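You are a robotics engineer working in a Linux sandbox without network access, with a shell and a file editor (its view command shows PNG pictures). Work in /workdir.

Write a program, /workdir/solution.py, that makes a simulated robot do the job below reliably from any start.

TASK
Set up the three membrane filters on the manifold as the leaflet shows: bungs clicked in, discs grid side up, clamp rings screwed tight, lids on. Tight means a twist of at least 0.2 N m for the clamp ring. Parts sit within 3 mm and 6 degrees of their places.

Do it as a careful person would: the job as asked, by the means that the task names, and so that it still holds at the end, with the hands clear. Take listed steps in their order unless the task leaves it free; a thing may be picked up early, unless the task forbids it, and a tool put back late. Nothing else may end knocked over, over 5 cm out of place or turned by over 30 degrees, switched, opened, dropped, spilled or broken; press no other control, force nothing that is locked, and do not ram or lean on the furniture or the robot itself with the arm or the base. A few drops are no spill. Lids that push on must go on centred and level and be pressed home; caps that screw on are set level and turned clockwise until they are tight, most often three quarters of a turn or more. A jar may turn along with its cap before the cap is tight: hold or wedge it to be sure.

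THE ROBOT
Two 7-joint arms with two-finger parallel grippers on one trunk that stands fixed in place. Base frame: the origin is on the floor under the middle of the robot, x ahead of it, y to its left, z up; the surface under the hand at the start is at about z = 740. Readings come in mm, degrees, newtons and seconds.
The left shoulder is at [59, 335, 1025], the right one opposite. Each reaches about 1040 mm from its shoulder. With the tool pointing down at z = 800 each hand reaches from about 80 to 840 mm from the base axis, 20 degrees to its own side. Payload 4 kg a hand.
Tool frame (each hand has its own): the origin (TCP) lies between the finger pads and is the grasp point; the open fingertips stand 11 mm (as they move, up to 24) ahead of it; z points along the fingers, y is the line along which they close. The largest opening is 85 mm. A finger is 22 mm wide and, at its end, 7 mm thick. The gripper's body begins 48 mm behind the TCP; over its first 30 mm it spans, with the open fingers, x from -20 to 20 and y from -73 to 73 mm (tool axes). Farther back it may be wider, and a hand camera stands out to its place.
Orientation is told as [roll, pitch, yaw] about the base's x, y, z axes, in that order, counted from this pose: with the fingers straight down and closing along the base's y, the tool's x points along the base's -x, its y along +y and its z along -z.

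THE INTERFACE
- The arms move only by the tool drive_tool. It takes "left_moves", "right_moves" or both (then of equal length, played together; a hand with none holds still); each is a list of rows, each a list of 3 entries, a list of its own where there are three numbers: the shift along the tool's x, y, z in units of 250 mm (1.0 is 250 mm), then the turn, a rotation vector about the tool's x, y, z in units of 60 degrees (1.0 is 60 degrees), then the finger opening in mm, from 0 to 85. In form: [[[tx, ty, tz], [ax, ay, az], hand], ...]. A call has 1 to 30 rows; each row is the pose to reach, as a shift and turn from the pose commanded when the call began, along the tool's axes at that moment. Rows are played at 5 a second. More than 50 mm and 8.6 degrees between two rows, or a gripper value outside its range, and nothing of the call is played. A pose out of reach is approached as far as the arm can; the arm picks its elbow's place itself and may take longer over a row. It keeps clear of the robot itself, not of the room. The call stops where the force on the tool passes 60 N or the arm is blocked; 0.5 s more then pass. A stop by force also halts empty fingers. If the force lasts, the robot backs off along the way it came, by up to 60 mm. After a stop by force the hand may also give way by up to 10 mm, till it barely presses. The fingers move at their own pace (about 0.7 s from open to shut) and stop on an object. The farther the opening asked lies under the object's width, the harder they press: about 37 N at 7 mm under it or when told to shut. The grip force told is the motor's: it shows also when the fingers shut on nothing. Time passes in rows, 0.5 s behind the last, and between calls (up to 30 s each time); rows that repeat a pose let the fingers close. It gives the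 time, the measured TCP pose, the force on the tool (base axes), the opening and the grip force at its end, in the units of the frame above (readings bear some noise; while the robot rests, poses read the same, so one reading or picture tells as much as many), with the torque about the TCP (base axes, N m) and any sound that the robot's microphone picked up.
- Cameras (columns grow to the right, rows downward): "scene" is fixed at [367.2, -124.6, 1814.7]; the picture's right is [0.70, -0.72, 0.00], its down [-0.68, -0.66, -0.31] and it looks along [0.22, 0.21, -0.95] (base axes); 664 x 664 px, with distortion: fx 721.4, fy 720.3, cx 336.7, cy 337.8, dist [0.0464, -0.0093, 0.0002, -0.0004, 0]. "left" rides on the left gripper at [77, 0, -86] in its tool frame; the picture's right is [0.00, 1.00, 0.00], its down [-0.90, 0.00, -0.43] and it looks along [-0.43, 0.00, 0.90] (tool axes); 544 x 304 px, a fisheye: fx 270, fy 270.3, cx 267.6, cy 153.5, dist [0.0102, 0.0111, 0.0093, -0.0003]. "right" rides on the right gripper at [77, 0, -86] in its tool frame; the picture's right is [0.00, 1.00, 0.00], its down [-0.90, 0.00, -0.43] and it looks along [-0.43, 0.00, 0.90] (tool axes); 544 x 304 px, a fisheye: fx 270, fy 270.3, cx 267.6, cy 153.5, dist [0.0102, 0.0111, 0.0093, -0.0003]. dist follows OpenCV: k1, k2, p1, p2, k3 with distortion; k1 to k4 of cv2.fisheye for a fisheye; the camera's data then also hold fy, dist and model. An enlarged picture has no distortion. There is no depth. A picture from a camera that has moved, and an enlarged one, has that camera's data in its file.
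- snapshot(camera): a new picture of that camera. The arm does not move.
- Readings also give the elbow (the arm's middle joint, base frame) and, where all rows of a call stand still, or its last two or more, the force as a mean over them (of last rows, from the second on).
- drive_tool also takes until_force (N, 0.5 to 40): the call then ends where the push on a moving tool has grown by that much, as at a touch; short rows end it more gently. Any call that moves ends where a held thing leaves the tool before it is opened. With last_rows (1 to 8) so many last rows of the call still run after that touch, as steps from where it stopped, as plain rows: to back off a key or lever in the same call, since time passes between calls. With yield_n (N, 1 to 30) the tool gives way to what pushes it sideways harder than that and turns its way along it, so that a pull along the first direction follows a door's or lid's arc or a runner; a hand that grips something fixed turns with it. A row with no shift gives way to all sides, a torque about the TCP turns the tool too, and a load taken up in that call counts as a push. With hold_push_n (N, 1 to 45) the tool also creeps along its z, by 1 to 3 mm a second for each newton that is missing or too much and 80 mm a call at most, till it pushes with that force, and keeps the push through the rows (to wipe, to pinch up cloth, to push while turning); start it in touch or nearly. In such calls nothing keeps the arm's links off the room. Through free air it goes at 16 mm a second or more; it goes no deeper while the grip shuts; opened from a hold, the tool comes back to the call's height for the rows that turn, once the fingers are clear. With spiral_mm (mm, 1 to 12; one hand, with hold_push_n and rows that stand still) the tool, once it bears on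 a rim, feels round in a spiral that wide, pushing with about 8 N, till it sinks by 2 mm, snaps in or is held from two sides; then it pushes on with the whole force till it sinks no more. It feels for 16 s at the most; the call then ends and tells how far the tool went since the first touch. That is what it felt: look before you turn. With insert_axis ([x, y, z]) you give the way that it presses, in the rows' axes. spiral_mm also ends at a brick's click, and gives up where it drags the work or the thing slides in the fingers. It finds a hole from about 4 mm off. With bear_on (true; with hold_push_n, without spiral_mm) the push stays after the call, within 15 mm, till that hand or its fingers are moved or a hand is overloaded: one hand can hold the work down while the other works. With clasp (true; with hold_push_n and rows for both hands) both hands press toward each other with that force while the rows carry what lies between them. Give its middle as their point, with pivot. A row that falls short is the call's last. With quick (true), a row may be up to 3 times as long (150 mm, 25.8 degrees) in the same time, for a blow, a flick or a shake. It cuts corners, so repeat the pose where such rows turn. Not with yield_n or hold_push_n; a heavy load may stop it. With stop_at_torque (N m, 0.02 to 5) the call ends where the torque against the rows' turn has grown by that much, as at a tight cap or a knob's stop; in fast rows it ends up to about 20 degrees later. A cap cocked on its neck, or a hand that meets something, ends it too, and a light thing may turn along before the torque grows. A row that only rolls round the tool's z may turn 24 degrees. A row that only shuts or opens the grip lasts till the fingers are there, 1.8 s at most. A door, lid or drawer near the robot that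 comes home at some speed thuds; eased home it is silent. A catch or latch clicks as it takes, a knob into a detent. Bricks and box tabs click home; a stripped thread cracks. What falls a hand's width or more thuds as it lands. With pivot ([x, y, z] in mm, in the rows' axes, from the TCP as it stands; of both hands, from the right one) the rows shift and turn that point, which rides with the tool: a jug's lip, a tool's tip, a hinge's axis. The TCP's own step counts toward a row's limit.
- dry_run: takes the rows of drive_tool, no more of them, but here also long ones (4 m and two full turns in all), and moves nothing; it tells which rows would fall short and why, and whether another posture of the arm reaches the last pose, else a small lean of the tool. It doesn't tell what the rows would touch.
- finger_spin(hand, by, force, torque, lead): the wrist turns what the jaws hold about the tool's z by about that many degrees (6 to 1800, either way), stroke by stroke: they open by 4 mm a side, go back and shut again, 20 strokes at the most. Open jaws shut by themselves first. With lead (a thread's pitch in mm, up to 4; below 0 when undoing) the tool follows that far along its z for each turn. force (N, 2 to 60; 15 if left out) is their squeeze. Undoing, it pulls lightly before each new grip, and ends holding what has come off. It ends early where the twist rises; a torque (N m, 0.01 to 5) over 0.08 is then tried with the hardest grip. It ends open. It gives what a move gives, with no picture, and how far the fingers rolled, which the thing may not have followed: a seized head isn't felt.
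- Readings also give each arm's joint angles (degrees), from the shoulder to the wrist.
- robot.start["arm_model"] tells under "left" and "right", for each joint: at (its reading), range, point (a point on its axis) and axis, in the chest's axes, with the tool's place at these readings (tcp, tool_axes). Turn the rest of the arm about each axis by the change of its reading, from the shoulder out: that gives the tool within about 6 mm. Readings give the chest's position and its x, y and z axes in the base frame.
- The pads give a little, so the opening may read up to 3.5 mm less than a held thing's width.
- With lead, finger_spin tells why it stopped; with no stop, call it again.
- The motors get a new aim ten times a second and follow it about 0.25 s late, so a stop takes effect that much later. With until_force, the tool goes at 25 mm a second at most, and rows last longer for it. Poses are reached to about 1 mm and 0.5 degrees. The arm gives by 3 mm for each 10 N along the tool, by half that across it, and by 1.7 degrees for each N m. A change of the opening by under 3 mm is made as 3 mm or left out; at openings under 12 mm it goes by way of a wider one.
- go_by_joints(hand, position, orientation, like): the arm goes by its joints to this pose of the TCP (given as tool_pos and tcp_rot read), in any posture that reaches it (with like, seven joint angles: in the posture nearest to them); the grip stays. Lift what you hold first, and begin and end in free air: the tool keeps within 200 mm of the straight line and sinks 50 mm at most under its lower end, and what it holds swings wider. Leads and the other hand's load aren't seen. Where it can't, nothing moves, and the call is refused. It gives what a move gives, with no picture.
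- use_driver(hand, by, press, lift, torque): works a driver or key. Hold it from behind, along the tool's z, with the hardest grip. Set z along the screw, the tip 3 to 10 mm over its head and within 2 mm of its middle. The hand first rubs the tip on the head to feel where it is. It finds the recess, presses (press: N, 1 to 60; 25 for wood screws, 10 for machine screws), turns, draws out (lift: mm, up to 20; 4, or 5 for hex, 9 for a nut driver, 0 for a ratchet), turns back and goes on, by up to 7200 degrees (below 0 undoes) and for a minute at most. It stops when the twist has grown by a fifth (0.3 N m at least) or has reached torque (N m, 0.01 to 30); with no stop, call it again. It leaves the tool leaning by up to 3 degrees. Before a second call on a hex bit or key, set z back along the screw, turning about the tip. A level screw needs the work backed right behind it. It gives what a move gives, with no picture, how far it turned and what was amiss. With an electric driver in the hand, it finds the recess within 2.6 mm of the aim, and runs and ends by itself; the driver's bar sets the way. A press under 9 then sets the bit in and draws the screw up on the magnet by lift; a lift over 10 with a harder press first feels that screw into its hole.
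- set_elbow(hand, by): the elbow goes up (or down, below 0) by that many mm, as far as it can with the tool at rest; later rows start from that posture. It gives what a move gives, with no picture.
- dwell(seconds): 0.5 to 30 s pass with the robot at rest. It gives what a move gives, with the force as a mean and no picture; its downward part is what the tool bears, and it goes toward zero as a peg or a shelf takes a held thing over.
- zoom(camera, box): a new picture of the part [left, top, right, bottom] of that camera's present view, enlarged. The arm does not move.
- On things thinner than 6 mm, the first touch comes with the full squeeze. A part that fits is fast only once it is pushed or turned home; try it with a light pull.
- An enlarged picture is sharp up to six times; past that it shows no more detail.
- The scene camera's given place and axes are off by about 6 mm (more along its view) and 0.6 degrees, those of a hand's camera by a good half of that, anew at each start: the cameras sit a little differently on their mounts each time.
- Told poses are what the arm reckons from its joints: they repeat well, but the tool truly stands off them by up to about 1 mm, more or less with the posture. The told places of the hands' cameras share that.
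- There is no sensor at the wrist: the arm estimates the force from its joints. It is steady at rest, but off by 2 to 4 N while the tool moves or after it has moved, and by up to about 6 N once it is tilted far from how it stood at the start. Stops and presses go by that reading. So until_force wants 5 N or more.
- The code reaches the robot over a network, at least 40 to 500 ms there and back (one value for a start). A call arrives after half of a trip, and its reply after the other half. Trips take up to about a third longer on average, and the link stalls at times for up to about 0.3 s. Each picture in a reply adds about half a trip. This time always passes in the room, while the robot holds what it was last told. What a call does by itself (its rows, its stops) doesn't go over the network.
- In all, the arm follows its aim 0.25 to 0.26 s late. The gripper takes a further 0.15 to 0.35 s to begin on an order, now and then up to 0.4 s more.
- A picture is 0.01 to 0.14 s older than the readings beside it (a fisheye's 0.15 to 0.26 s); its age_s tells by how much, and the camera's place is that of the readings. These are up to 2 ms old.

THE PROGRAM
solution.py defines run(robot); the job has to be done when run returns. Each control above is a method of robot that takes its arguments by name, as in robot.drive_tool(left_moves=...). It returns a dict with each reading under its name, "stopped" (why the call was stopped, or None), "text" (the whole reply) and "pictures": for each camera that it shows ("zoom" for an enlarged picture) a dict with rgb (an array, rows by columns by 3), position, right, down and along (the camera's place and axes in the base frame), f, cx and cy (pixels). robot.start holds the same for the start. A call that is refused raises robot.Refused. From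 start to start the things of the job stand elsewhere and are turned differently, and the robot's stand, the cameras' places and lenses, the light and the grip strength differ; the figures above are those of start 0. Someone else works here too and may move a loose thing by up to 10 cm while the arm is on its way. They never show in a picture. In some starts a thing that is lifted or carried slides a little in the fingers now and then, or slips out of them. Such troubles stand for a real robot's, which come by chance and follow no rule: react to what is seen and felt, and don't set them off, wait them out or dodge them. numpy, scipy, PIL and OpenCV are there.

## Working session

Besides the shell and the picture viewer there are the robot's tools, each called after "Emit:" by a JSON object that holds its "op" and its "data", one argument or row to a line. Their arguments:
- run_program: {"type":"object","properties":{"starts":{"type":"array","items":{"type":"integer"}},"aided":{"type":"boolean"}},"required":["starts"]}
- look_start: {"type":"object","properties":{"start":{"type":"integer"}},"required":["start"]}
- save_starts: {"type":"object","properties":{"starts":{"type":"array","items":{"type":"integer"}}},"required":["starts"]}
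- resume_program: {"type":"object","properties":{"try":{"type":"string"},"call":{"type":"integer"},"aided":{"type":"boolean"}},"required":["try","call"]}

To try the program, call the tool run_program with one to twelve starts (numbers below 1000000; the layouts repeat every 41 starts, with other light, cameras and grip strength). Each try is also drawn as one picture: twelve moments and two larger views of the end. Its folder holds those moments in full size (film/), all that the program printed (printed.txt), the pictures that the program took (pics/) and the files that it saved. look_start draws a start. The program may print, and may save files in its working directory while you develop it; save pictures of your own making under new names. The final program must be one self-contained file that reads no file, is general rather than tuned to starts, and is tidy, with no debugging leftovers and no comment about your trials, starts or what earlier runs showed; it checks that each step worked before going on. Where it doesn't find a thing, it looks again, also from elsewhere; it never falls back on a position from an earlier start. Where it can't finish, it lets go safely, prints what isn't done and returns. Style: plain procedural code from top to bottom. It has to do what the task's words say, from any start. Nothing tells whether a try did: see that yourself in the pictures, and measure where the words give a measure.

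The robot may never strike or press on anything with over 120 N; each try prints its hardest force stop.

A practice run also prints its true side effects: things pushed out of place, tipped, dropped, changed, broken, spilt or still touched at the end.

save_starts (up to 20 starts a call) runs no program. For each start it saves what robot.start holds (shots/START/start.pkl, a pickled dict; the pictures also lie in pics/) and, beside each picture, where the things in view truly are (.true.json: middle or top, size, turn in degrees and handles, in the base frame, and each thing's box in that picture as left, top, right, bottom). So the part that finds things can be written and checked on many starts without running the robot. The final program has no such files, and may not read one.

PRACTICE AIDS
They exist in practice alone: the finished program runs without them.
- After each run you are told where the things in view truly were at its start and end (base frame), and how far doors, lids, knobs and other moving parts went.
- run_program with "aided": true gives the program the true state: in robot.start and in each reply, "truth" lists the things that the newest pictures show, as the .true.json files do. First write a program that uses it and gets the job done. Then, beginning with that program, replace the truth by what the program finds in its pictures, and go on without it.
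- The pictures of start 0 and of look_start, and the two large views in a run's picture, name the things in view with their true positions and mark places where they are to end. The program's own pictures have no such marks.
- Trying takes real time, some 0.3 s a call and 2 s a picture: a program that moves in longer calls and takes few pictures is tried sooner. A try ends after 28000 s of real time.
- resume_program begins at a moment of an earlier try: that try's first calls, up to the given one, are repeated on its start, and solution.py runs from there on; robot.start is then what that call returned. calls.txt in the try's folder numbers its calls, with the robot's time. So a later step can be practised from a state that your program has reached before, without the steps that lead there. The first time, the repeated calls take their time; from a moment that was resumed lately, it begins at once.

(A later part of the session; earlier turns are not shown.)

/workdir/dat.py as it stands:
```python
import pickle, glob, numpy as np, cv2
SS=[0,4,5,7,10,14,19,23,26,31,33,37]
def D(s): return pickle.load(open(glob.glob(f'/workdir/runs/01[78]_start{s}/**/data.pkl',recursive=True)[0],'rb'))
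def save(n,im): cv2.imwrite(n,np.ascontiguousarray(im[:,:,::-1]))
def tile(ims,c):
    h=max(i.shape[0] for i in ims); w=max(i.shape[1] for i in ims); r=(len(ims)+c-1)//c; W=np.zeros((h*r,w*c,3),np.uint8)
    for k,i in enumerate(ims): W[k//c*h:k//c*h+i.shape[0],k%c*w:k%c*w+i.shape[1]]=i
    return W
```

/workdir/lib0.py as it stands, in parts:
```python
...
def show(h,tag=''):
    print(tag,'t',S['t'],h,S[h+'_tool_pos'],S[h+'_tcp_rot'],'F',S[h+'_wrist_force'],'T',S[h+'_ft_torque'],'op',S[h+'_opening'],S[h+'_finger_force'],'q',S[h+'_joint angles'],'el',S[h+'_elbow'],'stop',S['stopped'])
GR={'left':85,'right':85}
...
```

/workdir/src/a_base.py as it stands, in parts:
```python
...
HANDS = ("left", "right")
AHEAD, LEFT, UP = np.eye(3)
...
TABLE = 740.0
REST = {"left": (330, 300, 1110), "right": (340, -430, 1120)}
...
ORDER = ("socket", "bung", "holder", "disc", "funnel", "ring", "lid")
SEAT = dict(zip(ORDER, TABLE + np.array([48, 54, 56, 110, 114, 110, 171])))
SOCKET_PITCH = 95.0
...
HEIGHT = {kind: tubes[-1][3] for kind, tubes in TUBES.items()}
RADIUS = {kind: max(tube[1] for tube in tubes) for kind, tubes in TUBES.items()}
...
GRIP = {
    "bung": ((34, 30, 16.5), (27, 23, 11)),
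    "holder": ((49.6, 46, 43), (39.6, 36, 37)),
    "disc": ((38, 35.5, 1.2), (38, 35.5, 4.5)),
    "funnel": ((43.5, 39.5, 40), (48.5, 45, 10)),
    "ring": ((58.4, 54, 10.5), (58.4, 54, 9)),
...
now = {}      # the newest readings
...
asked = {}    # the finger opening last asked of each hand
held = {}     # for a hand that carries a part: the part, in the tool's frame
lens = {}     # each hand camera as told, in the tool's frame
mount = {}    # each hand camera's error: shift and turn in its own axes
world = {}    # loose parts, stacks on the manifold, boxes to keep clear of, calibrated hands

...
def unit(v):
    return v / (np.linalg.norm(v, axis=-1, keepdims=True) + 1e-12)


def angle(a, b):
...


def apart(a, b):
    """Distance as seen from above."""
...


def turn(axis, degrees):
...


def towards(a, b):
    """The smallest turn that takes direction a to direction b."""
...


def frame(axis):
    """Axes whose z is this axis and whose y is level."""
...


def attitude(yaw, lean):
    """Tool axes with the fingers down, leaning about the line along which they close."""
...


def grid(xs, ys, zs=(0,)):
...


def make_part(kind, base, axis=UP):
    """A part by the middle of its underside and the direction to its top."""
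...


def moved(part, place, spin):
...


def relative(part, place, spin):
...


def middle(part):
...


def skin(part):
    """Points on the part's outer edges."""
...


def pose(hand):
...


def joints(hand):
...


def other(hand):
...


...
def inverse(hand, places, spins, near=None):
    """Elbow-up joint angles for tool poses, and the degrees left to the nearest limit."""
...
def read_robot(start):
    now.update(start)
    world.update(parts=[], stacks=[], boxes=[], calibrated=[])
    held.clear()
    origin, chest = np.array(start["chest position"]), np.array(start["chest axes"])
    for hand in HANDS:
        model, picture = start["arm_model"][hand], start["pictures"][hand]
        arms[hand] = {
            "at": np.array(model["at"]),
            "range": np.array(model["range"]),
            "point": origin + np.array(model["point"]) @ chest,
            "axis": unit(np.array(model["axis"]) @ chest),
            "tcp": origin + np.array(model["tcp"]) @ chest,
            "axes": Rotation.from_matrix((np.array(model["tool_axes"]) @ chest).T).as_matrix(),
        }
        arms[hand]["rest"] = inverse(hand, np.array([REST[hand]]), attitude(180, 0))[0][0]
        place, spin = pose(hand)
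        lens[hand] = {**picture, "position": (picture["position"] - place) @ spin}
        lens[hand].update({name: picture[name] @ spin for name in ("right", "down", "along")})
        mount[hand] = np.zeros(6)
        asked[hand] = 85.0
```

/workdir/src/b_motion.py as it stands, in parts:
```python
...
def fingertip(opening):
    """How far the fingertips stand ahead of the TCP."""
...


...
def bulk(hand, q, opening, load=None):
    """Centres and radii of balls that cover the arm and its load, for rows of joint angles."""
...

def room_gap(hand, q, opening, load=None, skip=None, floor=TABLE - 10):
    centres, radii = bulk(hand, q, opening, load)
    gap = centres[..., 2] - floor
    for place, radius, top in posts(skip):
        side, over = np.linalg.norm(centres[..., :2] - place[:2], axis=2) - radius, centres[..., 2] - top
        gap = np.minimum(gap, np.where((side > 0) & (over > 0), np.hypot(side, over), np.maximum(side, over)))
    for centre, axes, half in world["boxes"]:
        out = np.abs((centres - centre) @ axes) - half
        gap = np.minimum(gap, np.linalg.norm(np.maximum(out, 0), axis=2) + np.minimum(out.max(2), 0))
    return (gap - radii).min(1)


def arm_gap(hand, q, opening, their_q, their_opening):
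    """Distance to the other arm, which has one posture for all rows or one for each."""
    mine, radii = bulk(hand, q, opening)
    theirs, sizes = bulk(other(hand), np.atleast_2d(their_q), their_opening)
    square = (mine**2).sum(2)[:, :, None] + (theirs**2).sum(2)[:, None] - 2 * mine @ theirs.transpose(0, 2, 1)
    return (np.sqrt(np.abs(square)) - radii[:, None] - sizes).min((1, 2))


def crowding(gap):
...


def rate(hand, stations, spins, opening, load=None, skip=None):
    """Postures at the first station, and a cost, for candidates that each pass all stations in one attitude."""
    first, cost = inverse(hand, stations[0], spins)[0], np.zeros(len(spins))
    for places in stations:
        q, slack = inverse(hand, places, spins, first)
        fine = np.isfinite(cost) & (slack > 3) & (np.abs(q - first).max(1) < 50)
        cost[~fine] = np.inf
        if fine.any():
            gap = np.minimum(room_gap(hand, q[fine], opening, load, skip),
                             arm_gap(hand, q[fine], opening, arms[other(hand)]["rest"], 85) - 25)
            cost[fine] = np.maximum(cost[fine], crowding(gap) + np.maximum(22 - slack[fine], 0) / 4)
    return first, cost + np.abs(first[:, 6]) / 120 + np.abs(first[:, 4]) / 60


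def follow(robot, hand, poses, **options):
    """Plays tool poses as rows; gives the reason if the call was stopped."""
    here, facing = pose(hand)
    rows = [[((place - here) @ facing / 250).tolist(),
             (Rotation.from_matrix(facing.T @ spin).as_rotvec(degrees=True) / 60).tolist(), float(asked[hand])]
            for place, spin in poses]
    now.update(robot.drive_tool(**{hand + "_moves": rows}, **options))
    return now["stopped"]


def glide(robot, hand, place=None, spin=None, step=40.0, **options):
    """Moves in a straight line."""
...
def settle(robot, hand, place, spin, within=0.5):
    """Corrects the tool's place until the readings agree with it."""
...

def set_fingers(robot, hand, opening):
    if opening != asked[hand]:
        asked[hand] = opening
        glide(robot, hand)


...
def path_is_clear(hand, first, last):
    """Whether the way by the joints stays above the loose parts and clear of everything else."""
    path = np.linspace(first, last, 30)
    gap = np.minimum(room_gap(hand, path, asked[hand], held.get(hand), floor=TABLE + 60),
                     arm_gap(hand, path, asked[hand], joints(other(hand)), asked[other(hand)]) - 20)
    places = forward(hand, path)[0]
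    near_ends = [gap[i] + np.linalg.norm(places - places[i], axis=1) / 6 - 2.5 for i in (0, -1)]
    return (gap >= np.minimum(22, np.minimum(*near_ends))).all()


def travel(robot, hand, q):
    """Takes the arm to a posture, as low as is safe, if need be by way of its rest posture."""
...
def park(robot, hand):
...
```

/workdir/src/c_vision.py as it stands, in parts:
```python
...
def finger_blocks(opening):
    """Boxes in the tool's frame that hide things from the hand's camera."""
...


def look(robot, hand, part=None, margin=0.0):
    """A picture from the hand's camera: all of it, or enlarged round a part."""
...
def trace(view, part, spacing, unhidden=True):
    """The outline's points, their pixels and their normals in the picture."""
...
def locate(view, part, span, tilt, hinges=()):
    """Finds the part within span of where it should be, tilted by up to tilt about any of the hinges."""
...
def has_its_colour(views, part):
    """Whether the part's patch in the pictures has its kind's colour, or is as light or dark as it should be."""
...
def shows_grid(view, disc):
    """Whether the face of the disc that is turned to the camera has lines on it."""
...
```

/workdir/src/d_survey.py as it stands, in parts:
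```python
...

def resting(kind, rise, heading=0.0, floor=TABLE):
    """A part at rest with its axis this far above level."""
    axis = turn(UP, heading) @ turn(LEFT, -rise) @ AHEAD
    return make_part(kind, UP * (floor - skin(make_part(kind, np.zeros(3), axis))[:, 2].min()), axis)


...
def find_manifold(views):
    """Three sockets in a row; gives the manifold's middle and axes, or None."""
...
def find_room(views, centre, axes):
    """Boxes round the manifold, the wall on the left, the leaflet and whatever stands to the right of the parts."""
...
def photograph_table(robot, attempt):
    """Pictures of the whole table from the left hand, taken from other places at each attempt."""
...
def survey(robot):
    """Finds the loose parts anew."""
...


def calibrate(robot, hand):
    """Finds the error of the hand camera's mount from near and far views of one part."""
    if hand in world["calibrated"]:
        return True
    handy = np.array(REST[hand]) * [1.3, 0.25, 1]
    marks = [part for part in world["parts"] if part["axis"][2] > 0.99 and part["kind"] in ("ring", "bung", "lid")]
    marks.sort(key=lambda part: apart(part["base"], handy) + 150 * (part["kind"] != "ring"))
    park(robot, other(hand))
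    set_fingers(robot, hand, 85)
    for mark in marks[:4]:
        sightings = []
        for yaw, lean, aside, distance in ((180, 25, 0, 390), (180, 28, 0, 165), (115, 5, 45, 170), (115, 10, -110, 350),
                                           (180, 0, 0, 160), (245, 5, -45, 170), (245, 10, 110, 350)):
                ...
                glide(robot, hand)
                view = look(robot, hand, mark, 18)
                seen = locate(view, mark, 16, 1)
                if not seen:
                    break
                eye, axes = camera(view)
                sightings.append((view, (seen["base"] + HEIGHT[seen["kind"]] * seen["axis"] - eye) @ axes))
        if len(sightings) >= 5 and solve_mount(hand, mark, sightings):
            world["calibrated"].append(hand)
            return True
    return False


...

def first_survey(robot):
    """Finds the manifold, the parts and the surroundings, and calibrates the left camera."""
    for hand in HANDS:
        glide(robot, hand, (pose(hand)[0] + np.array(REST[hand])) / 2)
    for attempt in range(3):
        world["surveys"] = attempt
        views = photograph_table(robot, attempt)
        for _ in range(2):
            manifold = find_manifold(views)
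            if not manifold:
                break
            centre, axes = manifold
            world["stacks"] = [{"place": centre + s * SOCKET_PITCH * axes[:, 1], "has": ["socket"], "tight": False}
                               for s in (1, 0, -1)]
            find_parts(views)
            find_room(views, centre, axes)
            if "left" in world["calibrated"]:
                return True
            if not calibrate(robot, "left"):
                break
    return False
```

View /workdir/m1.png

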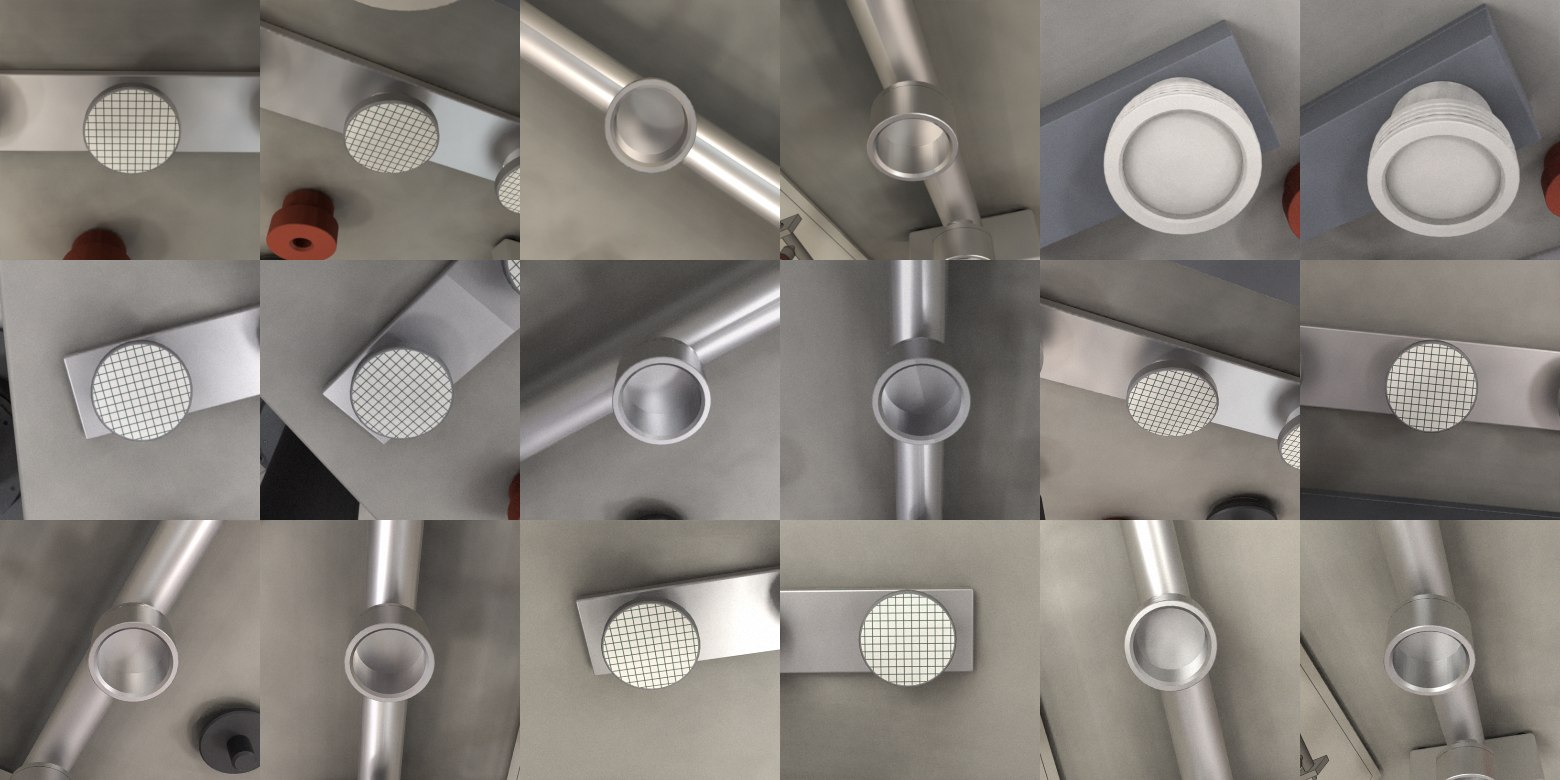

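View /workdir/m2.png

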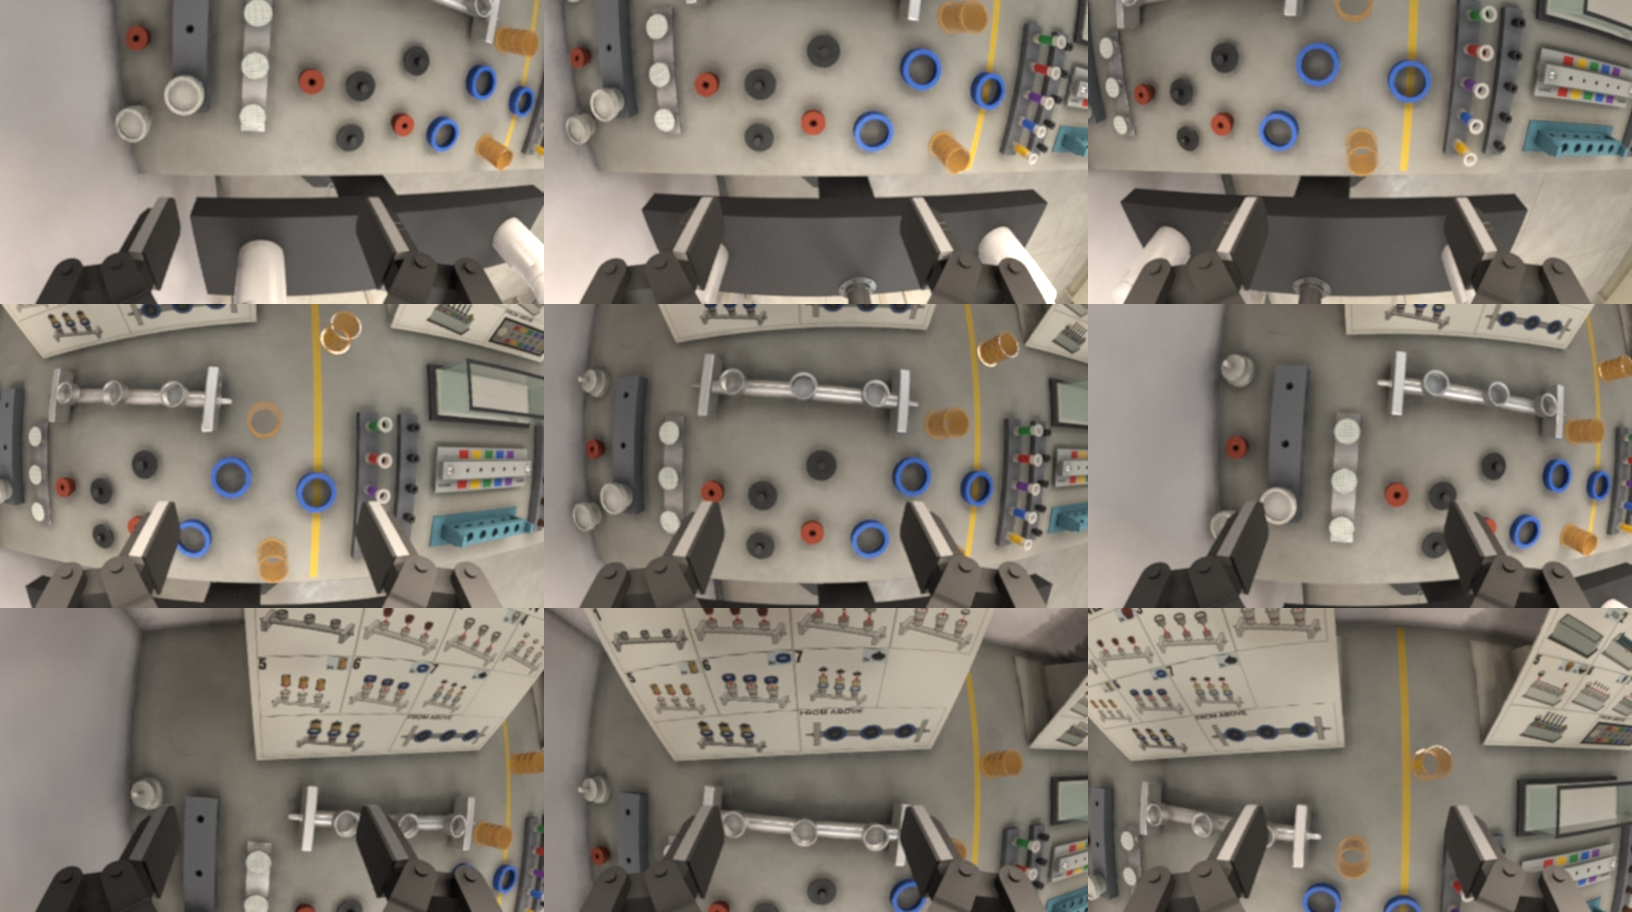

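```bash
cd /workdir && python - <<'EOF'
import re
def sub(f,a,b):
    s=open(f).read(); assert s.count(a)==1,(f,a,s.count(a)); open(f,'w').write(s.replace(a,b))
B='src/b_motion.py'
sub(B,'''floor=TABLE - 10):
    centres, radii = bulk(hand, q, opening, load)
    gap = centres[..., 2] - floor
''','''floor=TABLE):
    """Distance to the surroundings; fingertips may come nearer to the floor than the rest."""
    centres, radii = bulk(hand, q, opening, load)
    gap = centres[..., 2] - floor + 14 * (radii < 5)
''')
sub(B,'floor=TABLE + 60','floor=TABLE + 74')
sub(B,'''    for places in stations:
        q, slack''','''    for places in stations:
        load = load if places is stations[0] else None
        q, slack''')
sub(B,'''    now.update(robot.drive_tool(**{hand + "_moves": rows}, **options))
''','''    now.update(robot.drive_tool(**{hand + "_moves": rows}, **options))
    world["snaps"] += "snap" in now["text"].partition("heard:")[2].partition("\\n")[0]
''')
sub(B,'''def set_fingers(''','''def feel_along(robot, hand, goal, way, stages, force):
    """Nears the goal along a line until something resists, correcting sideways at each stage; gives what is left."""
    for left in stages:
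        if all(glide(robot, hand, goal - left * way, step=5, until_force=force) for _ in range(2)):
            break
    return (goal - pose(hand)[0]) @ way


def set_fingers(''')
sub('src/a_base.py','world.update(parts=[], stacks=[], boxes=[], calibrated=[])','world.update(parts=[], stacks=[], boxes=[], surveys=0, snaps=0, dropped=set())')
sub('src/a_base.py','boxes to keep clear of, calibrated hands','boxes to keep clear of, and what has happened')
D='src/d_survey.py'
sub(D,'''    if hand in world["calibrated"]:
        return True
''','')
sub(D,'''            world["calibrated"].append(hand)
''','')
s=open(D).read()
s=s[:s.index('def first_survey')]+'''def survey_room(robot):
    """Finds the manifold, the loose parts and the surroundings."""
    for attempt in range(3):
        views = photograph_table(robot, attempt)
        manifold = find_manifold(views)
        if manifold:
            centre, axes = manifold
            world["stacks"] = [{"place": centre + s * SOCKET_PITCH * axes[:, 1], "has": ["socket"], "tight": False}
                               for s in (1, 0, -1)]
            find_parts(views)
            find_room(views, centre, axes)
            return True
    return False


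def get_bearings(robot):
    """Surveys roughly, calibrates both cameras and surveys again."""
    for hand in HANDS:
        glide(robot, hand, (pose(hand)[0] + np.array(REST[hand])) / 2)
    uncalibrated = HANDS[::-1]
    for _ in range(3):
        if survey_room(robot):
            uncalibrated = [hand for hand in uncalibrated if not calibrate(robot, hand)]
        if not uncalibrated:
            return survey_room(robot)
    return False
'''
open(D,'w').write(s)
EOF
cat > src/e_grasp.py <<'EOF'


# ---------------------------------------------------------------- taking parts

LEANS = (0, 12, -14, 24, -28, 35, -42, 45)
ROLLS = np.arange(0, 360, 15.0)

# The part already in place on which each kind is lined up.
GUIDE = {"bung": "socket", "holder": "bung", "disc": "holder", "funnel": "disc", "ring": "funnel", "lid": "funnel"}


def seated(kind, stack):
    return make_part(kind, stack["place"] + SEAT[kind] * UP)


def top_of(part):
    return skin(part)[:, 2].max()


def flipped(part):
    return make_part(part["kind"], part["base"] + HEIGHT[part["kind"]] * part["axis"], -part["axis"])


def forget(part):
    world["parts"] = [p for p in world["parts"] if p is not part]


def holds(hand):
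    return now[hand + "_finger_force"] > 4 and now[hand + "_opening"] > asked[hand] + 0.5


def best_of(narrow, wide):
    """The fit of a wider search only where it is clearly better."""
    return wide if wide and (not narrow or wide["share"] > narrow["share"] + 0.06) else narrow


def study(robot, hand, part):
    """An enlarged picture of the part, taken at rest."""
    glide(robot, hand)
    return look(robot, hand, part, 18)


def find_loose(robot, hand, part, span):
    """Measures a loose part; one that may have fallen is also tried tilted and the other way up."""
    view = study(robot, hand, part)
    seen = locate(view, part, span, 1)
    if not seen or part["kind"] in world["dropped"] or abs(part["axis"][2]) < 0.999:
        seen = best_of(seen, locate(view, part, span, 18, frame(part["axis"]).T[:2]))
        if part["kind"] != "disc":
            seen = best_of(seen, locate(view, flipped(part), span, 3))
    if seen and part["kind"] == "disc" and shows_grid(view, seen) != (seen["axis"][2] > 0):
        seen = flipped(seen)
    return seen if seen and has_its_colour([view], seen) else None


def grasps(part, end, lean, rolls=ROLLS):
    """Tool places and axes, rolled about the part's axis, that take it by its top (end 0) or underside (end 1)."""
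    width, _, level = GRIP[part["kind"]][end]
    sign, corner = 1 - 2 * end, np.clip(-lean / 2.5, -7, 7)
    level += sign * (11 - abs(corner)) * abs(np.sin(np.radians(lean)))
    spins = frame(sign * part["axis"]) @ attitude(rolls, lean)
    return part["base"] + level * part["axis"] - spins @ [corner, 0, fingertip(width)], spins


def nearest_grasp(hand, part, end, lean):
    places, spins = grasps(part, end, lean, np.arange(0, 360, 1.0))
    nearest = (spins * pose(hand)[1]).sum((1, 2)).argmax()
    return places[nearest], spins[nearest]


def tips_level(places, spins, opening):
    """Height of the lowest corner of the fingertips."""
    return (places[..., 2] + spins[..., 2, 2] * fingertip(opening)
            - 11 * np.abs(spins[..., 2, 0]) - (opening / 2 + 7) * np.abs(spins[..., 2, 1]))


def deliveries(hand, load, stack):
    """Postures, with their costs, that hold the load upright above and beside its place, both in view."""
    kind, guide = load["kind"], GUIDE[load["kind"]]
    spins = turn(UP, ROLLS) @ frame(load["axis"]).T
    seats = seated(kind, stack)["base"] - spins @ load["base"]
    above = seats + (SEAT[guide] + HEIGHT[guide] + 28 - SEAT[kind]) * UP
    sight = spins[0] @ (load["base"] - lens[hand]["position"])
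    aside = max(RADIUS[kind] + RADIUS[guide] - 28 * np.hypot(*sight[:2]) / max(-sight[2], 1), 0)
    beside = above - aside * unit(spins[:, :, 0] * [1, 1, 0])
    return rate(hand, [beside, above, seats], spins, GRIP[kind][0][0] + 10, load, stack["place"])


def delivery_cost(hand, kind, lean, stack):
    part = seated(kind, stack)
    places, spins = grasps(part, 0, lean)
    return deliveries(hand, relative(part, places[0], spins[0]), stack)[1].min() + abs(lean) / 8


def plan_grasp(part, stack):
    """The hand, the end, the lean and the posture above the part with which it is best taken, or None."""
    best = (60, None)
    for end, lean, hand in ((end, lean, hand) for end in (0, 1) for lean in LEANS for hand in HANDS):
        extra = 25 * end + abs(lean) / 20 + (hand == "right")
        if extra + abs(lean) / 8 < best[0]:
            places, spins = grasps(part, end, lean)
            width = GRIP[part["kind"]][end][0]
            tips = tips_level(places, spins, width)
            rise = np.outer(max(top_of(part) + 45, TABLE + 90) - tips, UP)
            q, cost = rate(hand, [places + rise, places + rise / 2, places], spins, width + 14, skip=middle(part))
            cost += extra + 60 * np.abs(spins[:, 2, 1]) + np.where((tips > TABLE + 0.3) & (spins[:, 2, 2] < 0), 0, np.inf)
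            if cost.min() < best[0]:
                cost += abs(lean) / 8 if end else delivery_cost(hand, part["kind"], lean, stack)
                best = min(best, (cost.min(), (hand, end, lean, q[cost.argmin()])), key=lambda entry: entry[0])
    return best[1]


def reach_for(robot, part, stack):
    """Brings the open fingers just above the part, measured from there; gives the hand, end and lean, or None."""
    for _ in range(4):
        plan = plan_grasp(part, stack)
        if not plan:
            return None
        hand, end, lean, q = plan
        width = GRIP[part["kind"]][end][0]
        if not park(robot, other(hand)):
            return None
        set_fingers(robot, hand, width + 14)
        if not travel(robot, hand, q):
            return None
        for span, allowed in ((14, 9), (6, 3.5)):
            seen = find_loose(robot, hand, part, span)
            if not seen:
                forget(part)
                return None
            changed = np.linalg.norm(middle(seen) - middle(part)) > allowed or angle(seen["axis"], part["axis"]) > 10
            part.update(seen)
            if changed:
                break
            place, spin = nearest_grasp(hand, part, end, lean)
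            settle(robot, hand, place + (top_of(part) + 6 - tips_level(place, spin, width)) * UP, spin)
        else:
            return hand, end, lean
    return None


def close_on(robot, hand, part, end):
    """Closes the fingers; gives whether they hold something as wide as the part."""
    width, opening, _ = GRIP[part["kind"]][end]
    set_fingers(robot, hand, opening)
    if holds(hand) and abs(now[hand + "_opening"] - width) < 3.5:
        held[hand] = relative(part, *pose(hand))
        return True
    set_fingers(robot, hand, width + 14)
    return False


def let_go(robot, hand):
    held.pop(hand, None)
    set_fingers(robot, hand, min(round(now[hand + "_opening"]) + 10, 85))


def pick_up(robot, part, stack):
    """Lifts the part; gives the hand that has it and the end by which it does, or None."""
    reached = reach_for(robot, part, stack)
    if not reached:
        return None
    hand, end, lean = reached
    place, spin = nearest_grasp(hand, part, end, lean)
    blocked = feel_along(robot, hand, place, -UP, (5, 2, 0), 8) > 2.5
    if blocked:
        tips = [pose(hand)[0] + spin @ [0, s * (asked[hand] / 2 + 4), fingertip(asked[hand])] for s in (-1, 1)]
        world["boxes"] += [(tip, np.eye(3), (3, 3, 1)) for tip in tips]
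    taken = not blocked and close_on(robot, hand, part, end)
    forget(part)
    glide(robot, hand, pose(hand)[0] + 30 * UP, step=10)
    glide(robot, hand, pose(hand)[0] + 45 * UP, step=25)
    return (hand, end) if taken else None


def plan_handover(giver, stack):
    """Postures for both hands, the taker's lean and the part as it will then be held out, or None."""
    taker, load, best = other(giver), held[giver], (60, None)
    onward = {lean: delivery_cost(taker, load["kind"], lean, stack) for lean in LEANS}
    for x, heading, rise in grid((430, 520), (-25, 0, 25), (0, 30)):
        axis = turn(UP, heading) @ (turn(AHEAD, rise) @ LEFT * [1, 1 if taker == "left" else -1, 1])
        part = make_part(load["kind"], (x, -50, TABLE + 260), axis)
        offers = frame(axis) @ turn(UP, ROLLS) @ frame(load["axis"]).T
        places = part["base"] - offers @ load["base"]
        q_give, giving = rate(giver, [places, places - 60 * axis], offers, asked[giver] + 14, load)
        for lean in sorted(onward, key=onward.get)[:2]:
            places, spins = grasps(part, 0, lean)
            opening = GRIP[load["kind"]][0][0] + 14
            q_take, taking = rate(taker, [places + 60 * axis, places], spins, opening)
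            cost = giving[:, None] + taking + onward[lean] + 50 * np.abs(offers[:, :, 1] @ spins[:, :, 1].T)
            i, j = np.unravel_index(cost.argmin(), cost.shape)
            if cost[i, j] < best[0]:
                q_near = inverse(taker, places[[j]], spins[[j]], q_take[j])[0]
                if arm_gap(taker, q_near, opening, q_give[i], asked[giver] + 4)[0] > 2:
                    best = (cost[i, j], (q_give[i], q_take[j], lean))
    return best[1]


def hand_over(robot, giver, stack):
    """Passes a part that was taken by its underside to the other hand, which takes it by its top."""
    taker, plan = other(giver), plan_handover(giver, stack)
    if not plan:
        return False
    q_give, q_take, lean = plan
    set_fingers(robot, taker, GRIP[held[giver]["kind"]][0][0] + 14)
    if not (travel(robot, giver, q_give) and travel(robot, taker, q_take)):
        return False
    part = moved(held[giver], *pose(giver))
    for distance in (35, 22):
        view = study(robot, taker, part)
        part = best_of(locate(view, part, 8, 4), locate(view, part, 14, 24, [pose(giver)[1][:, 1]]))
        if not part or not holds(giver):
            return False
        place, spin = nearest_grasp(taker, part, 0, lean)
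        settle(robot, taker, place + (distance + 0.3 * HEIGHT[part["kind"]]) * part["axis"], spin)
    if feel_along(robot, taker, place, -part["axis"], (8, 3, 0), 7) > 2 or not close_on(robot, taker, part, 0):
        glide(robot, taker, pose(taker)[0] + 70 * part["axis"], step=20)
        return False
    let_go(robot, giver)
    glide(robot, giver, pose(giver)[0] - 80 * part["axis"], step=20)
    return park(robot, giver)


def put_back(robot, hand, spot):
    """Stands whatever the hand still carries on the table at this spot, and lets go."""
    if holds(hand) and park(robot, other(hand)):
        load = held[hand]
        spins = turn(UP, ROLLS) @ frame(load["axis"] * -np.sign(load["axis"][2])).T
        lowest = (skin(load) @ spins[0].T)[:, 2].min()
        places = np.array([*spot[:2], TABLE - lowest]) - spins @ middle(load) * [1, 1, 0]
        q, cost = rate(hand, [places + 90 * UP, places], spins, asked[hand] + 14, load)
        if np.isfinite(cost.min()) and travel(robot, hand, q[cost.argmin()]):
            feel_along(robot, hand, places[cost.argmin()], -UP, (40, 10, -8), 6)
    let_go(robot, hand)
    glide(robot, hand, pose(hand)[0] + 70 * UP, step=20)
EOF
cat > src/f_build.py <<'EOF'


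# ---------------------------------------------------------------- building the stacks

def measure_load(robot, hand):
    """Measures how the part sits in the fingers; gives by how many degrees it is off upright, or None."""
    load = moved(held[hand], *pose(hand))
    view = study(robot, hand, load)
    seen = best_of(locate(view, load, 5, 4), locate(view, load, 14, 30, [pose(hand)[1][:, 1]]))
    if not seen or not holds(hand):
        return None
    held[hand] = relative(seen, *pose(hand))
    return angle(seen["axis"], UP)


def measure_stack(robot, hand, kind, stack):
    guide = seated(kind, stack)
    seen = locate(look(robot, hand, guide, 18), guide, 7, 0.5)
    if seen:
        stack["place"] = seen["base"] + HEIGHT[kind] * (seen["axis"] - UP) - SEAT[kind] * UP
    return bool(seen)


def deliver(robot, hand, stack):
    """Lines the held part up with its place, feels it in and lets go; gives whether it got that far."""
    kind = held[hand]["kind"]
    guide = GUIDE[kind]
    entry = SEAT[guide] + HEIGHT[guide] - SEAT[kind]
    slack = {"bung": 3.5, "holder": 5, "disc": 3.8, "funnel": 1.2, "ring": 47, "lid": 2.5}[kind]
    stages = [entry + 12, entry + 7, entry + 4, entry + 2, entry - 2] + [54, 52, 50, 46, 35, 20] * (kind == "ring")
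    for attempt in range(6):
        q, cost = deliveries(hand, held[hand], stack)
        cost += np.abs(q - joints(hand)).max(1) / 200 + attempt * np.cos(np.radians(ROLLS - 100 * attempt))
        if not np.isfinite(cost.min()) or not travel(robot, hand, q[cost.argmin()]) and not holds(hand):
            return False
        tilt = measure_load(robot, hand)
        if not holds(hand):
            return False
        if tilt is None or tilt > 6 or not measure_stack(robot, hand, guide, stack):
            continue
        spin = pose(hand)[1]
        spin = towards(spin @ held[hand]["axis"], UP) @ spin
        seat = seated(kind, stack)["base"] - spin @ held[hand]["base"]
        if not settle(robot, hand, seat + (entry + 20) * UP, spin):
            continue
        seat = seated(kind, stack)["base"] - pose(hand)[1] @ held[hand]["base"]
        if feel_along(robot, hand, seat, -UP, stages + [-4], 6) < slack:
            let_go(robot, hand)
            clear = max(top_of(seated(k, stack)) for k in (kind, guide)) + 25
            glide(robot, hand, pose(hand)[0] + (clear - tips_level(*pose(hand), asked[hand])) * UP, step=15)
            return True
        glide(robot, hand, seat + (entry + 28) * UP, step=10)
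    return False


def sits_right(robot, hand, kind, stack):
    """Looks whether the part is in its place; one that sits askew there counts as loose again."""
    wanted = seated(kind, stack)
    set_fingers(robot, hand, 70)
    view = study(robot, hand, wanted)
    for span, tilt, hinges in ((4, 2, ()), (14, 18, (AHEAD, LEFT))):
        seen = locate(view, wanted, span, tilt, hinges)
        if seen and apart(middle(seen), middle(wanted)) < 2.2 and angle(seen["axis"], UP) < 3:
            if abs(middle(seen)[2] - middle(wanted)[2]) < 2.5 and (kind != "disc" or shows_grid(view, seen)):
                return True
    world["parts"] += [seen] if seen else []
    return False


def click_in(robot, hand, stack):
    """Presses the bung with the shut fingertips, harder and harder, until it snaps in."""
    leans, rolls, _ = grid((0, 12, 24, 35), ROLLS).T
    spins = attitude(rolls, leans)
    tips = seated("bung", stack)["base"] + HEIGHT["bung"] * UP - 9 * (leans > 0)[:, None] * unit(spins[:, :, 0] * [1, 1, 0])
    places = tips - spins[:, :, 2] * fingertip(0) + 11 * (leans > 0)[:, None] * spins[:, :, 0]
    q, cost = rate(hand, [places + 30 * UP, places], spins, 0, skip=stack["place"])
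    best = (cost + leans / 6 + np.abs(q - joints(hand)).max(1) / 60).argmin()
    snaps = world["snaps"]
    set_fingers(robot, hand, 0)
    if not np.isfinite(cost[best]) or not travel(robot, hand, q[best]):
        return False
    settle(robot, hand, places[best] + 12 * UP, spins[best])
    idle = now[hand + "_wrist_force"][2]
    if abs(feel_along(robot, hand, places[best], -UP, (5, -5), 6)) < 4:
        for _ in range(12):
            push = now[hand + "_wrist_force"][2] - idle
            if world["snaps"] > snaps or push > 52:
                break
            if glide(robot, hand, pose(hand)[0] - np.clip((54 - push) / 4, 1.5, 7) * UP, step=3):
                break
    glide(robot, hand, places[best] + 40 * UP, step=10)
    glide(robot, hand, places[best] + 35 * UP, spins[best])
    return world["snaps"] > snaps


def fetch(robot, kind, stack):
    """One attempt to bring a part of this kind to the stack; gives the hand that set it down there, or None."""
    parts = [part for part in world["parts"] if part["kind"] == kind]
    if not parts:
        return None
    part = min(parts, key=lambda p: apart(middle(p), stack["place"]) + 300 * p.get("tries", 0))
    part["tries"] = part.get("tries", 0) + 1
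    hand, end = pick_up(robot, part, stack) or (None, 0)
    if hand and end:
        hand = other(hand) if holds(hand) and hand_over(robot, hand, stack) else None
    if hand and holds(hand) and deliver(robot, hand, stack):
        return hand
    for hand in list(held):
        world["dropped"].add(kind)
        put_back(robot, hand, middle(part))
    return None


def add_part(robot, kind, stack):
    """Puts a part of this kind in its place, looking over the table again after each mishap."""
    for _ in range(7):
        snaps = world["snaps"]
        hand = fetch(robot, kind, stack)
        if hand and sits_right(robot, hand, kind, stack):
            stack["has"].append(kind)
            if kind != "bung" or world["snaps"] > snaps or any(click_in(robot, hand, stack) for _ in range(3)):
                return True
            stack["has"].pop()
            return False
        if not any(part["kind"] == kind and apart(middle(part), stack["place"]) < 25 for part in world["parts"]):
            survey(robot)
    return False


def plan_screwing(stack):
    """The hand that turns, its poses along a stroke, and postures from which both hands come in, or None."""
    centre, best = stack["place"], (np.inf, None)
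    sides = attitude(np.arange(105, 256, 15.0), 82)
    sites = centre + (SEAT["holder"] + 30) * UP - 13 * unit(sides[:, :, 2] * [1, 1, 0])
    for turner in HANDS:
        q_out, steadying = rate(other(turner), [sites - 70 * sides[:, :, 2], sites], sides, 56, skip=centre)
        q_in = inverse(other(turner), sites, sides, q_out)[0]
        for lean in (0, 10, 18, 26, 34):
            spins = attitude(np.arange(400, -41, -8.0), lean)
            pad = np.array([np.clip(-lean / 2.5, -7, 7), 0, fingertip(58)])
            level = SEAT["funnel"] + HEIGHT["funnel"] - 41.5 - pad[2] / np.cos(np.radians(lean))
            places = centre + level * UP - spins @ pad
            q_above, turning = rate(turner, [places + 85 * UP, places], spins, 66, skip=centre)
            q = inverse(turner, places, spins, q_above)[0]
            smooth = np.r_[np.abs(np.diff(q, axis=0)).max(1) < 25, False]
            for side in np.flatnonzero(steadying < 25):
                cost = turning + crowding(arm_gap(turner, q, 66, q_in[side], 44) + 3) / 2 + np.where(smooth, 0, np.inf)
                for rows in (16, 13, 10, 8, 6, 4):
                    worst = np.lib.stride_tricks.sliding_window_view(cost, rows + 1).max(1)
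                    first, total = worst.argmin(), worst.min() + steadying[side] + lean / 4 + 100 / rows
                    if total < best[0]:
                        stroke = list(zip(places, spins))[first:first + rows + 1]
                        best = (total, (turner, stroke, q_above[first], q_out[side], sites[side]))
    return best[1]


def squeeze(robot, hand, opening, force):
    """Grips something that is fixed, at least this hard, and gives way until it doesn't push it sideways."""
    before = np.array(now[hand + "_wrist_force"])
    set_fingers(robot, hand, opening)
    for _ in range(2):
        if now[hand + "_finger_force"] < force:
            set_fingers(robot, hand, asked[hand] - 3)
    place, spin = pose(hand)
    sideways = (now[hand + "_wrist_force"] - before) @ spin[:, 1]
    if abs(sideways) > 4:
        glide(robot, hand, place + np.clip(sideways / 5, -2.5, 2.5) * spin[:, 1])
    return holds(hand)


def twist(turner, stack):
    """The clockwise twist on the ring in N m, as the mean of what both hands feel."""
    felt = [now[hand + "_ft_torque"][2] + np.cross(pose(hand)[0] - stack["place"], now[hand + "_wrist_force"])[2] / 1000
            for hand in (turner, other(turner))]
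    return (felt[0] - felt[1]) / 2


def turn_ring(robot, turner, stroke, stack):
    """Turns the ring stroke by stroke; gives whether it resisted firmly twice running."""
    firm, opening = 0, 53
    for _ in range(2300 // (8 * (len(stroke) - 1))):
        rows = 4 if firm else len(stroke) - 1
        if not settle(robot, turner, stroke[0][0] + 0.055 * rows * UP, stroke[0][1]):
            return False
        if not squeeze(robot, turner, opening, 19):
            return False
        opening, (here, facing) = asked[turner], pose(turner)
        pivot = here + stack["place"] - stroke[0][0]
        turns = [turn(UP, -8 * row) for row in range(1, rows + 1)]
        stopped = follow(robot, turner, [(pivot + spin @ (here - pivot) - 0.055 * row * UP, spin @ facing)
                                         for row, spin in enumerate(turns, 1)])
        loaded = twist(turner, stack)
        set_fingers(robot, turner, 66)
        firm = firm + 1 if loaded - twist(turner, stack) > 0.3 else 0
        if stopped or firm == 2:
            return not stopped
        follow(robot, turner, [(place + UP, spin) for place, spin in stroke[rows - 1::-1]])
    return False


def screw_ring(robot, stack):
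    """One hand holds the filter holder still while the other screws the ring down; gives whether it is tight."""
    plan = plan_screwing(stack)
    if not plan:
        return False
    turner, stroke, q_above, q_out, site = plan
    steady, planned, firm = other(turner), stack["place"], False
    set_fingers(robot, turner, 66)
    if not (park(robot, steady) and travel(robot, turner, q_above)):
        return False
    glide(robot, turner)
    measure_stack(robot, turner, "funnel", stack)
    shift = stack["place"] - planned
    stroke = [(place + shift, spin) for place, spin in stroke]
    set_fingers(robot, steady, 56)
    if travel(robot, steady, q_out):
        outside, way = pose(steady)[0], pose(steady)[1][:, 2]
        if feel_along(robot, steady, site + shift, way, (30, 8, 0), 8) < 3 and squeeze(robot, steady, 34, 24):
            settle(robot, turner, stroke[0][0] + 70 * UP, stroke[0][1])
            if feel_along(robot, turner, stroke[0][0], -UP, (25, 8, 1), 8) < 3.5:
                firm = turn_ring(robot, turner, stroke, stack)
            set_fingers(robot, turner, 66)
            glide(robot, turner, pose(turner)[0] + 85 * UP, step=15)
        set_fingers(robot, steady, 56)
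        glide(robot, steady, outside, step=15)
        park(robot, steady)
    down = moved(seated("ring", stack), -8 * UP, np.eye(3))
    seen = locate(study(robot, turner, down), down, 10, 2)
    return bool(firm and seen and middle(seen)[2] < middle(down)[2] + 3 and angle(seen["axis"], UP) < 4)


def run(robot):
    read_robot(robot.start)
    try:
        if get_bearings(robot):
            for before, kind in zip(ORDER, ORDER[1:]):
                for stack in world["stacks"]:
                    if stack["has"][-1] == before and add_part(robot, kind, stack) and kind == "ring":
                        stack["tight"] = any(screw_ring(robot, stack) for _ in range(2))
    except robot.Refused as refusal:
        print("Stopped by a refused move:", refusal)
    for hand in HANDS + HANDS:
        park(robot, hand)
    undone = [] if world["stacks"] else ["the manifold wasn't found"]
    for name, stack in zip(("left", "middle", "right"), world["stacks"]):
        undone += [f"{name} filter: no {kind}" for kind in ORDER if kind not in stack["has"]]
        undone += [f"{name} filter: ring not tight"] * (not stack["tight"])
    print("Not done: " + "; ".join(undone) if undone else "All three filters are set up.")
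EOF
cat > devlog.py <<'EOF'


# ---- dev wrapper
import pickle, time, traceback
_L=open('log.txt','w'); _V=[]; _depth=[0]; _calls=[0]
def _f(x):
    if isinstance(x,dict) and 'kind' in x: return f"{x['kind']}@{_f(x['base'])}^{_f(np.round(np.degrees(np.arcsin(np.clip(x['axis'][:2],-1,1))),1))}{'v' if x['axis'][2]<0 else ''}"+(f" sh{x['share']:.2f}" if 'share' in x else '')+(f" sc{x['score']:.2f}" if 'score' in x else '')
    if isinstance(x,dict) and 'has' in x: return 'stack'+_f(x['place'])
    if isinstance(x,dict): return '{}'
    if isinstance(x,np.ndarray): return '['+' '.join(f'{a:.1f}' for a in x.ravel())+']' if x.size<8 else 'M'
    if isinstance(x,(list,tuple)): return '('+','.join(_f(a) for a in x)+')' if len(x)<9 else f'list{len(x)}'
    if isinstance(x,(float,np.floating)): return f'{x:.2f}'
    if isinstance(x,(str,int,bool,np.bool_,np.integer)) or x is None: return str(x)
    return ''
def _log(*a): _L.write(f"{_calls[0]:4d} {now.get('t',0):6.1f} "+' '*_depth[0]+' '.join(str(x) for x in a)+'\n'); _L.flush()
def _wrap(name,pre=True,post=None):
    g=globals()[name]
    def w(*a,**k):
        if pre: _log('>',name,*[_f(x) for x in a])
        _depth[0]+=1
        try: r=g(*a,**k)
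        finally: _depth[0]-=1
        _log('<',name,*([] if pre else [_f(x) for x in a]),'=',_f(r),*(post(a,r) if post else []))
        return r
    globals()[name]=w
def _keep(a,r):
    v=a[0]
    if 'jpg' not in v: v['jpg']=cv2.imencode('.jpg',v['rgb'],[1,93])[1]; v['id']=_calls[0]
    _V.append(({k:x for k,x in v.items() if isinstance(k,str) and k not in('rgb','smooth')},a[1:],r,mount[v['hand']].copy())); return ['#%d'%(len(_V)-1)]
def _parts(a,r): return ['\n      '+' | '.join(_f(p) for p in world['parts'])]
for _n in 'add_part fetch pick_up reach_for deliver sits_right click_in screw_ring turn_ring hand_over put_back survey survey_room calibrate'.split():
    if _n in globals(): _wrap(_n)
for _n in 'plan_grasp plan_screwing plan_handover feel_along measure_load close_on squeeze twist travel settle shows_grid find_manifold'.split():
    if _n in globals(): _wrap(_n,False)
_wrap('locate',False,_keep); _wrap('find_parts',False,_parts); _wrap('solve_mount',False,lambda a,r:[np.round(mount[a[0]],2)])
_wrap('find_room',False,lambda a,r:[_f(b[0]) for b in world['boxes']])
class _Robot:
    def __init__(s,r): s.r=r; s.start=r.start; s.Refused=r.Refused
    def __getattr__(s,n):
        def call(**k):
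            try: r=getattr(s.r,n)(**k)
            except s.Refused as e: _log('REFUSED',n,str(e)[:200]); raise
            _calls[0]+=1
            if n in('drive_tool','go_by_joints','dwell'):
                h=k.get('hand') or ('left' if 'left_moves' in k else 'right')
                ex=[l[:110] for l in r['text'].split('\n') if l.startswith('heard') or 'short' in l]
                _log('.',n[0],h[0],r[h+'_tool_pos'],r[h+'_tcp_rot'],'F',r[h+'_wrist_force'],'op',r[h+'_opening'],r[h+'_finger_force'],'q3',r[h+'_joint angles'][2],*ex,('STOP '+r['stopped'][:120]) if r['stopped'] else '')
            elif r.get('truth') and n=='zoom': _log('T',[(t['name'].split()[-1],t['centre'],t['tilt']) for t in r['truth']][:6])
            return r
        return call
_run=run
def _save(): pickle.dump(dict(V=_V,S=_S,world=world,mount=mount,arms=arms,lens=lens),open('dev.pkl','wb'))
_S=[]
_fp=find_parts
def find_parts(views):
    _S.append(([{k:x for k,x in v.items() if isinstance(k,str)} for v in views],mount['left'].copy(),[dict(s,has=list(s['has'])) for s in world['stacks']])); _fp(views)
def run(robot):
    try: _run(_Robot(robot))
    except Exception: _log(traceback.format_exc()); print(traceback.format_exc()[-400:])
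    _save(); print('t',now['t'],'calls',_calls[0])
EOF
cat > mk.sh <<'EOF'
#!/bin/sh
cat /workdir/src/[a-z]_*.py > /workdir/solution.py
[ "$1" = final ] || cat /workdir/devlog.py $1 >> /workdir/solution.py
python -m py_compile /workdir/solution.py && wc -l /workdir/solution.py
EOF
chmod +x mk.sh; ./mk.sh
cat > lib.py <<'EOF'
import glob
for f in sorted(glob.glob('/workdir/src/[a-z]_*.py')): exec(compile(open(f).read(),f,'exec'))
from dat import *
np.set_printoptions(suppress=True,linewidth=170,precision=2)
mount.update(left=np.zeros(6),right=np.zeros(6))
def mkview(pic,tool,op=85,hand='left'):
    v=dict(pic); v.update(hand=hand,tool=tool,blocks=finger_blocks(op)); return v
def draw(v,part,col=(0,255,0),im=None):
    im=v['rgb'].copy() if im is None else im
    if part:
        for q in trace(v,part,1.5)[1]: cv2.circle(im,tuple(int(round(a*8)) for a in q),7,col,-1,cv2.LINE_AA,3)
    return im
SURV=[(400,320,0),(400,110,0),(400,-100,0),(450,-100,22),(450,110,22),(450,320,22),(600,320,30),(600,110,30),(600,-100,30)]
def sviews(d,hand='left',z=0): return [mkview(p[z],(np.array([x,y,1040.]),attitude(180,l)),hand=hand) for p,(x,y,l) in zip(d['survey'],SURV)]
def dev(name): return pickle.load(open(glob.glob(f'/workdir/runs/{name}/**/dev.pkl',recursive=True)[0],'rb'))
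def getv(d,i):
    v,a,r,m=d['V'][i]; v=dict(v); v['rgb']=cv2.imdecode(v['jpg'],1); mount[v['hand']]=m; return v,a,r
def show(name,ids,cols=4,size=400,out='m1.png',guess=False):
    d=dev(name); ims=[]
    for i in ids:
        v,a,r=getv(d,i); im=draw(v,r)
        if guess or not r: im=draw(v,a[0],(255,0,255),im)
        im=cv2.resize(im,(size,size),interpolation=cv2.INTER_AREA); cv2.putText(im,f"#{i} {a[0]['kind']} {r['share'] if r else 0:.2f}",(3,14),0,0.5,(255,255,0),1); ims.append(im)
    save(out,tile(ims,cols))
EOF
cat > t1.py <<'EOF'
from lib import *
import time, truth
MM=pickle.load(open('mounts.pkl','rb'))
for s in SS[:12]:
    t0=time.time(); d=D(s); read_robot(d['start']); mount['left']=MM[s]; V=sviews(d)
    centre,axes=find_manifold(V)
    world["stacks"] = [{"place": centre + k * SOCKET_PITCH * axes[:, 1], "has": ["socket"], "tight": False} for k in (1, 0, -1)]
    find_parts(V); find_room(V,centre,axes)
    pickle.dump(dict(world),open(f'/tmp/w{s}.pkl','wb'))
    print(s,len(world['parts']),round(time.time()-t0,1),min(p['score'] for p in world['parts']).round(2),[b[0].round() for b in world['boxes'][3:5]],flush=True)
EOF
python t1.py
```

```text
1379 /workdir/solution.py
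0 18 13.2 0.85 [array([ 500.,  700., 1000.]), array([1001.,  106.,  825.])]
4 18 12.4 0.83 [array([ 500.,  759., 1000.]), array([827., 141., 825.])]
5 18 12.4 0.85 [array([ 500.,  700., 1000.]), array([872.,  45., 825.])]
7 18 12.4 0.81 [array([ 500.,  708., 1000.]), array([880., 136., 825.])]
10 18 43.4 0.77 [array([ 500.,  758., 1000.]), array([813.,  73., 825.])]
14 18 14.4 0.9 [array([ 500.,  706., 1000.]), array([895., 103., 825.])]
19 18 13.9 0.85 [array([ 500.,  702., 1000.]), array([899.,  34., 825.])]
23 18 13.5 0.82 [array([ 500.,  706., 1000.]), array([993.,  61., 825.])]
26 18 45.7 0.79 [array([ 500.,  708., 1000.]), array([790.,  91., 825.])]
31 18 13.8 0.95 [array([ 500.,  698., 1000.]), array([971.,  64., 825.])]
33 18 13.7 0.91 [array([ 500.,  700., 1000.]), array([980.,  58., 825.])]
37 18 13.1 0.85 [array([ 500.,  699., 1000.]), array([781.,  76., 825.])]
```

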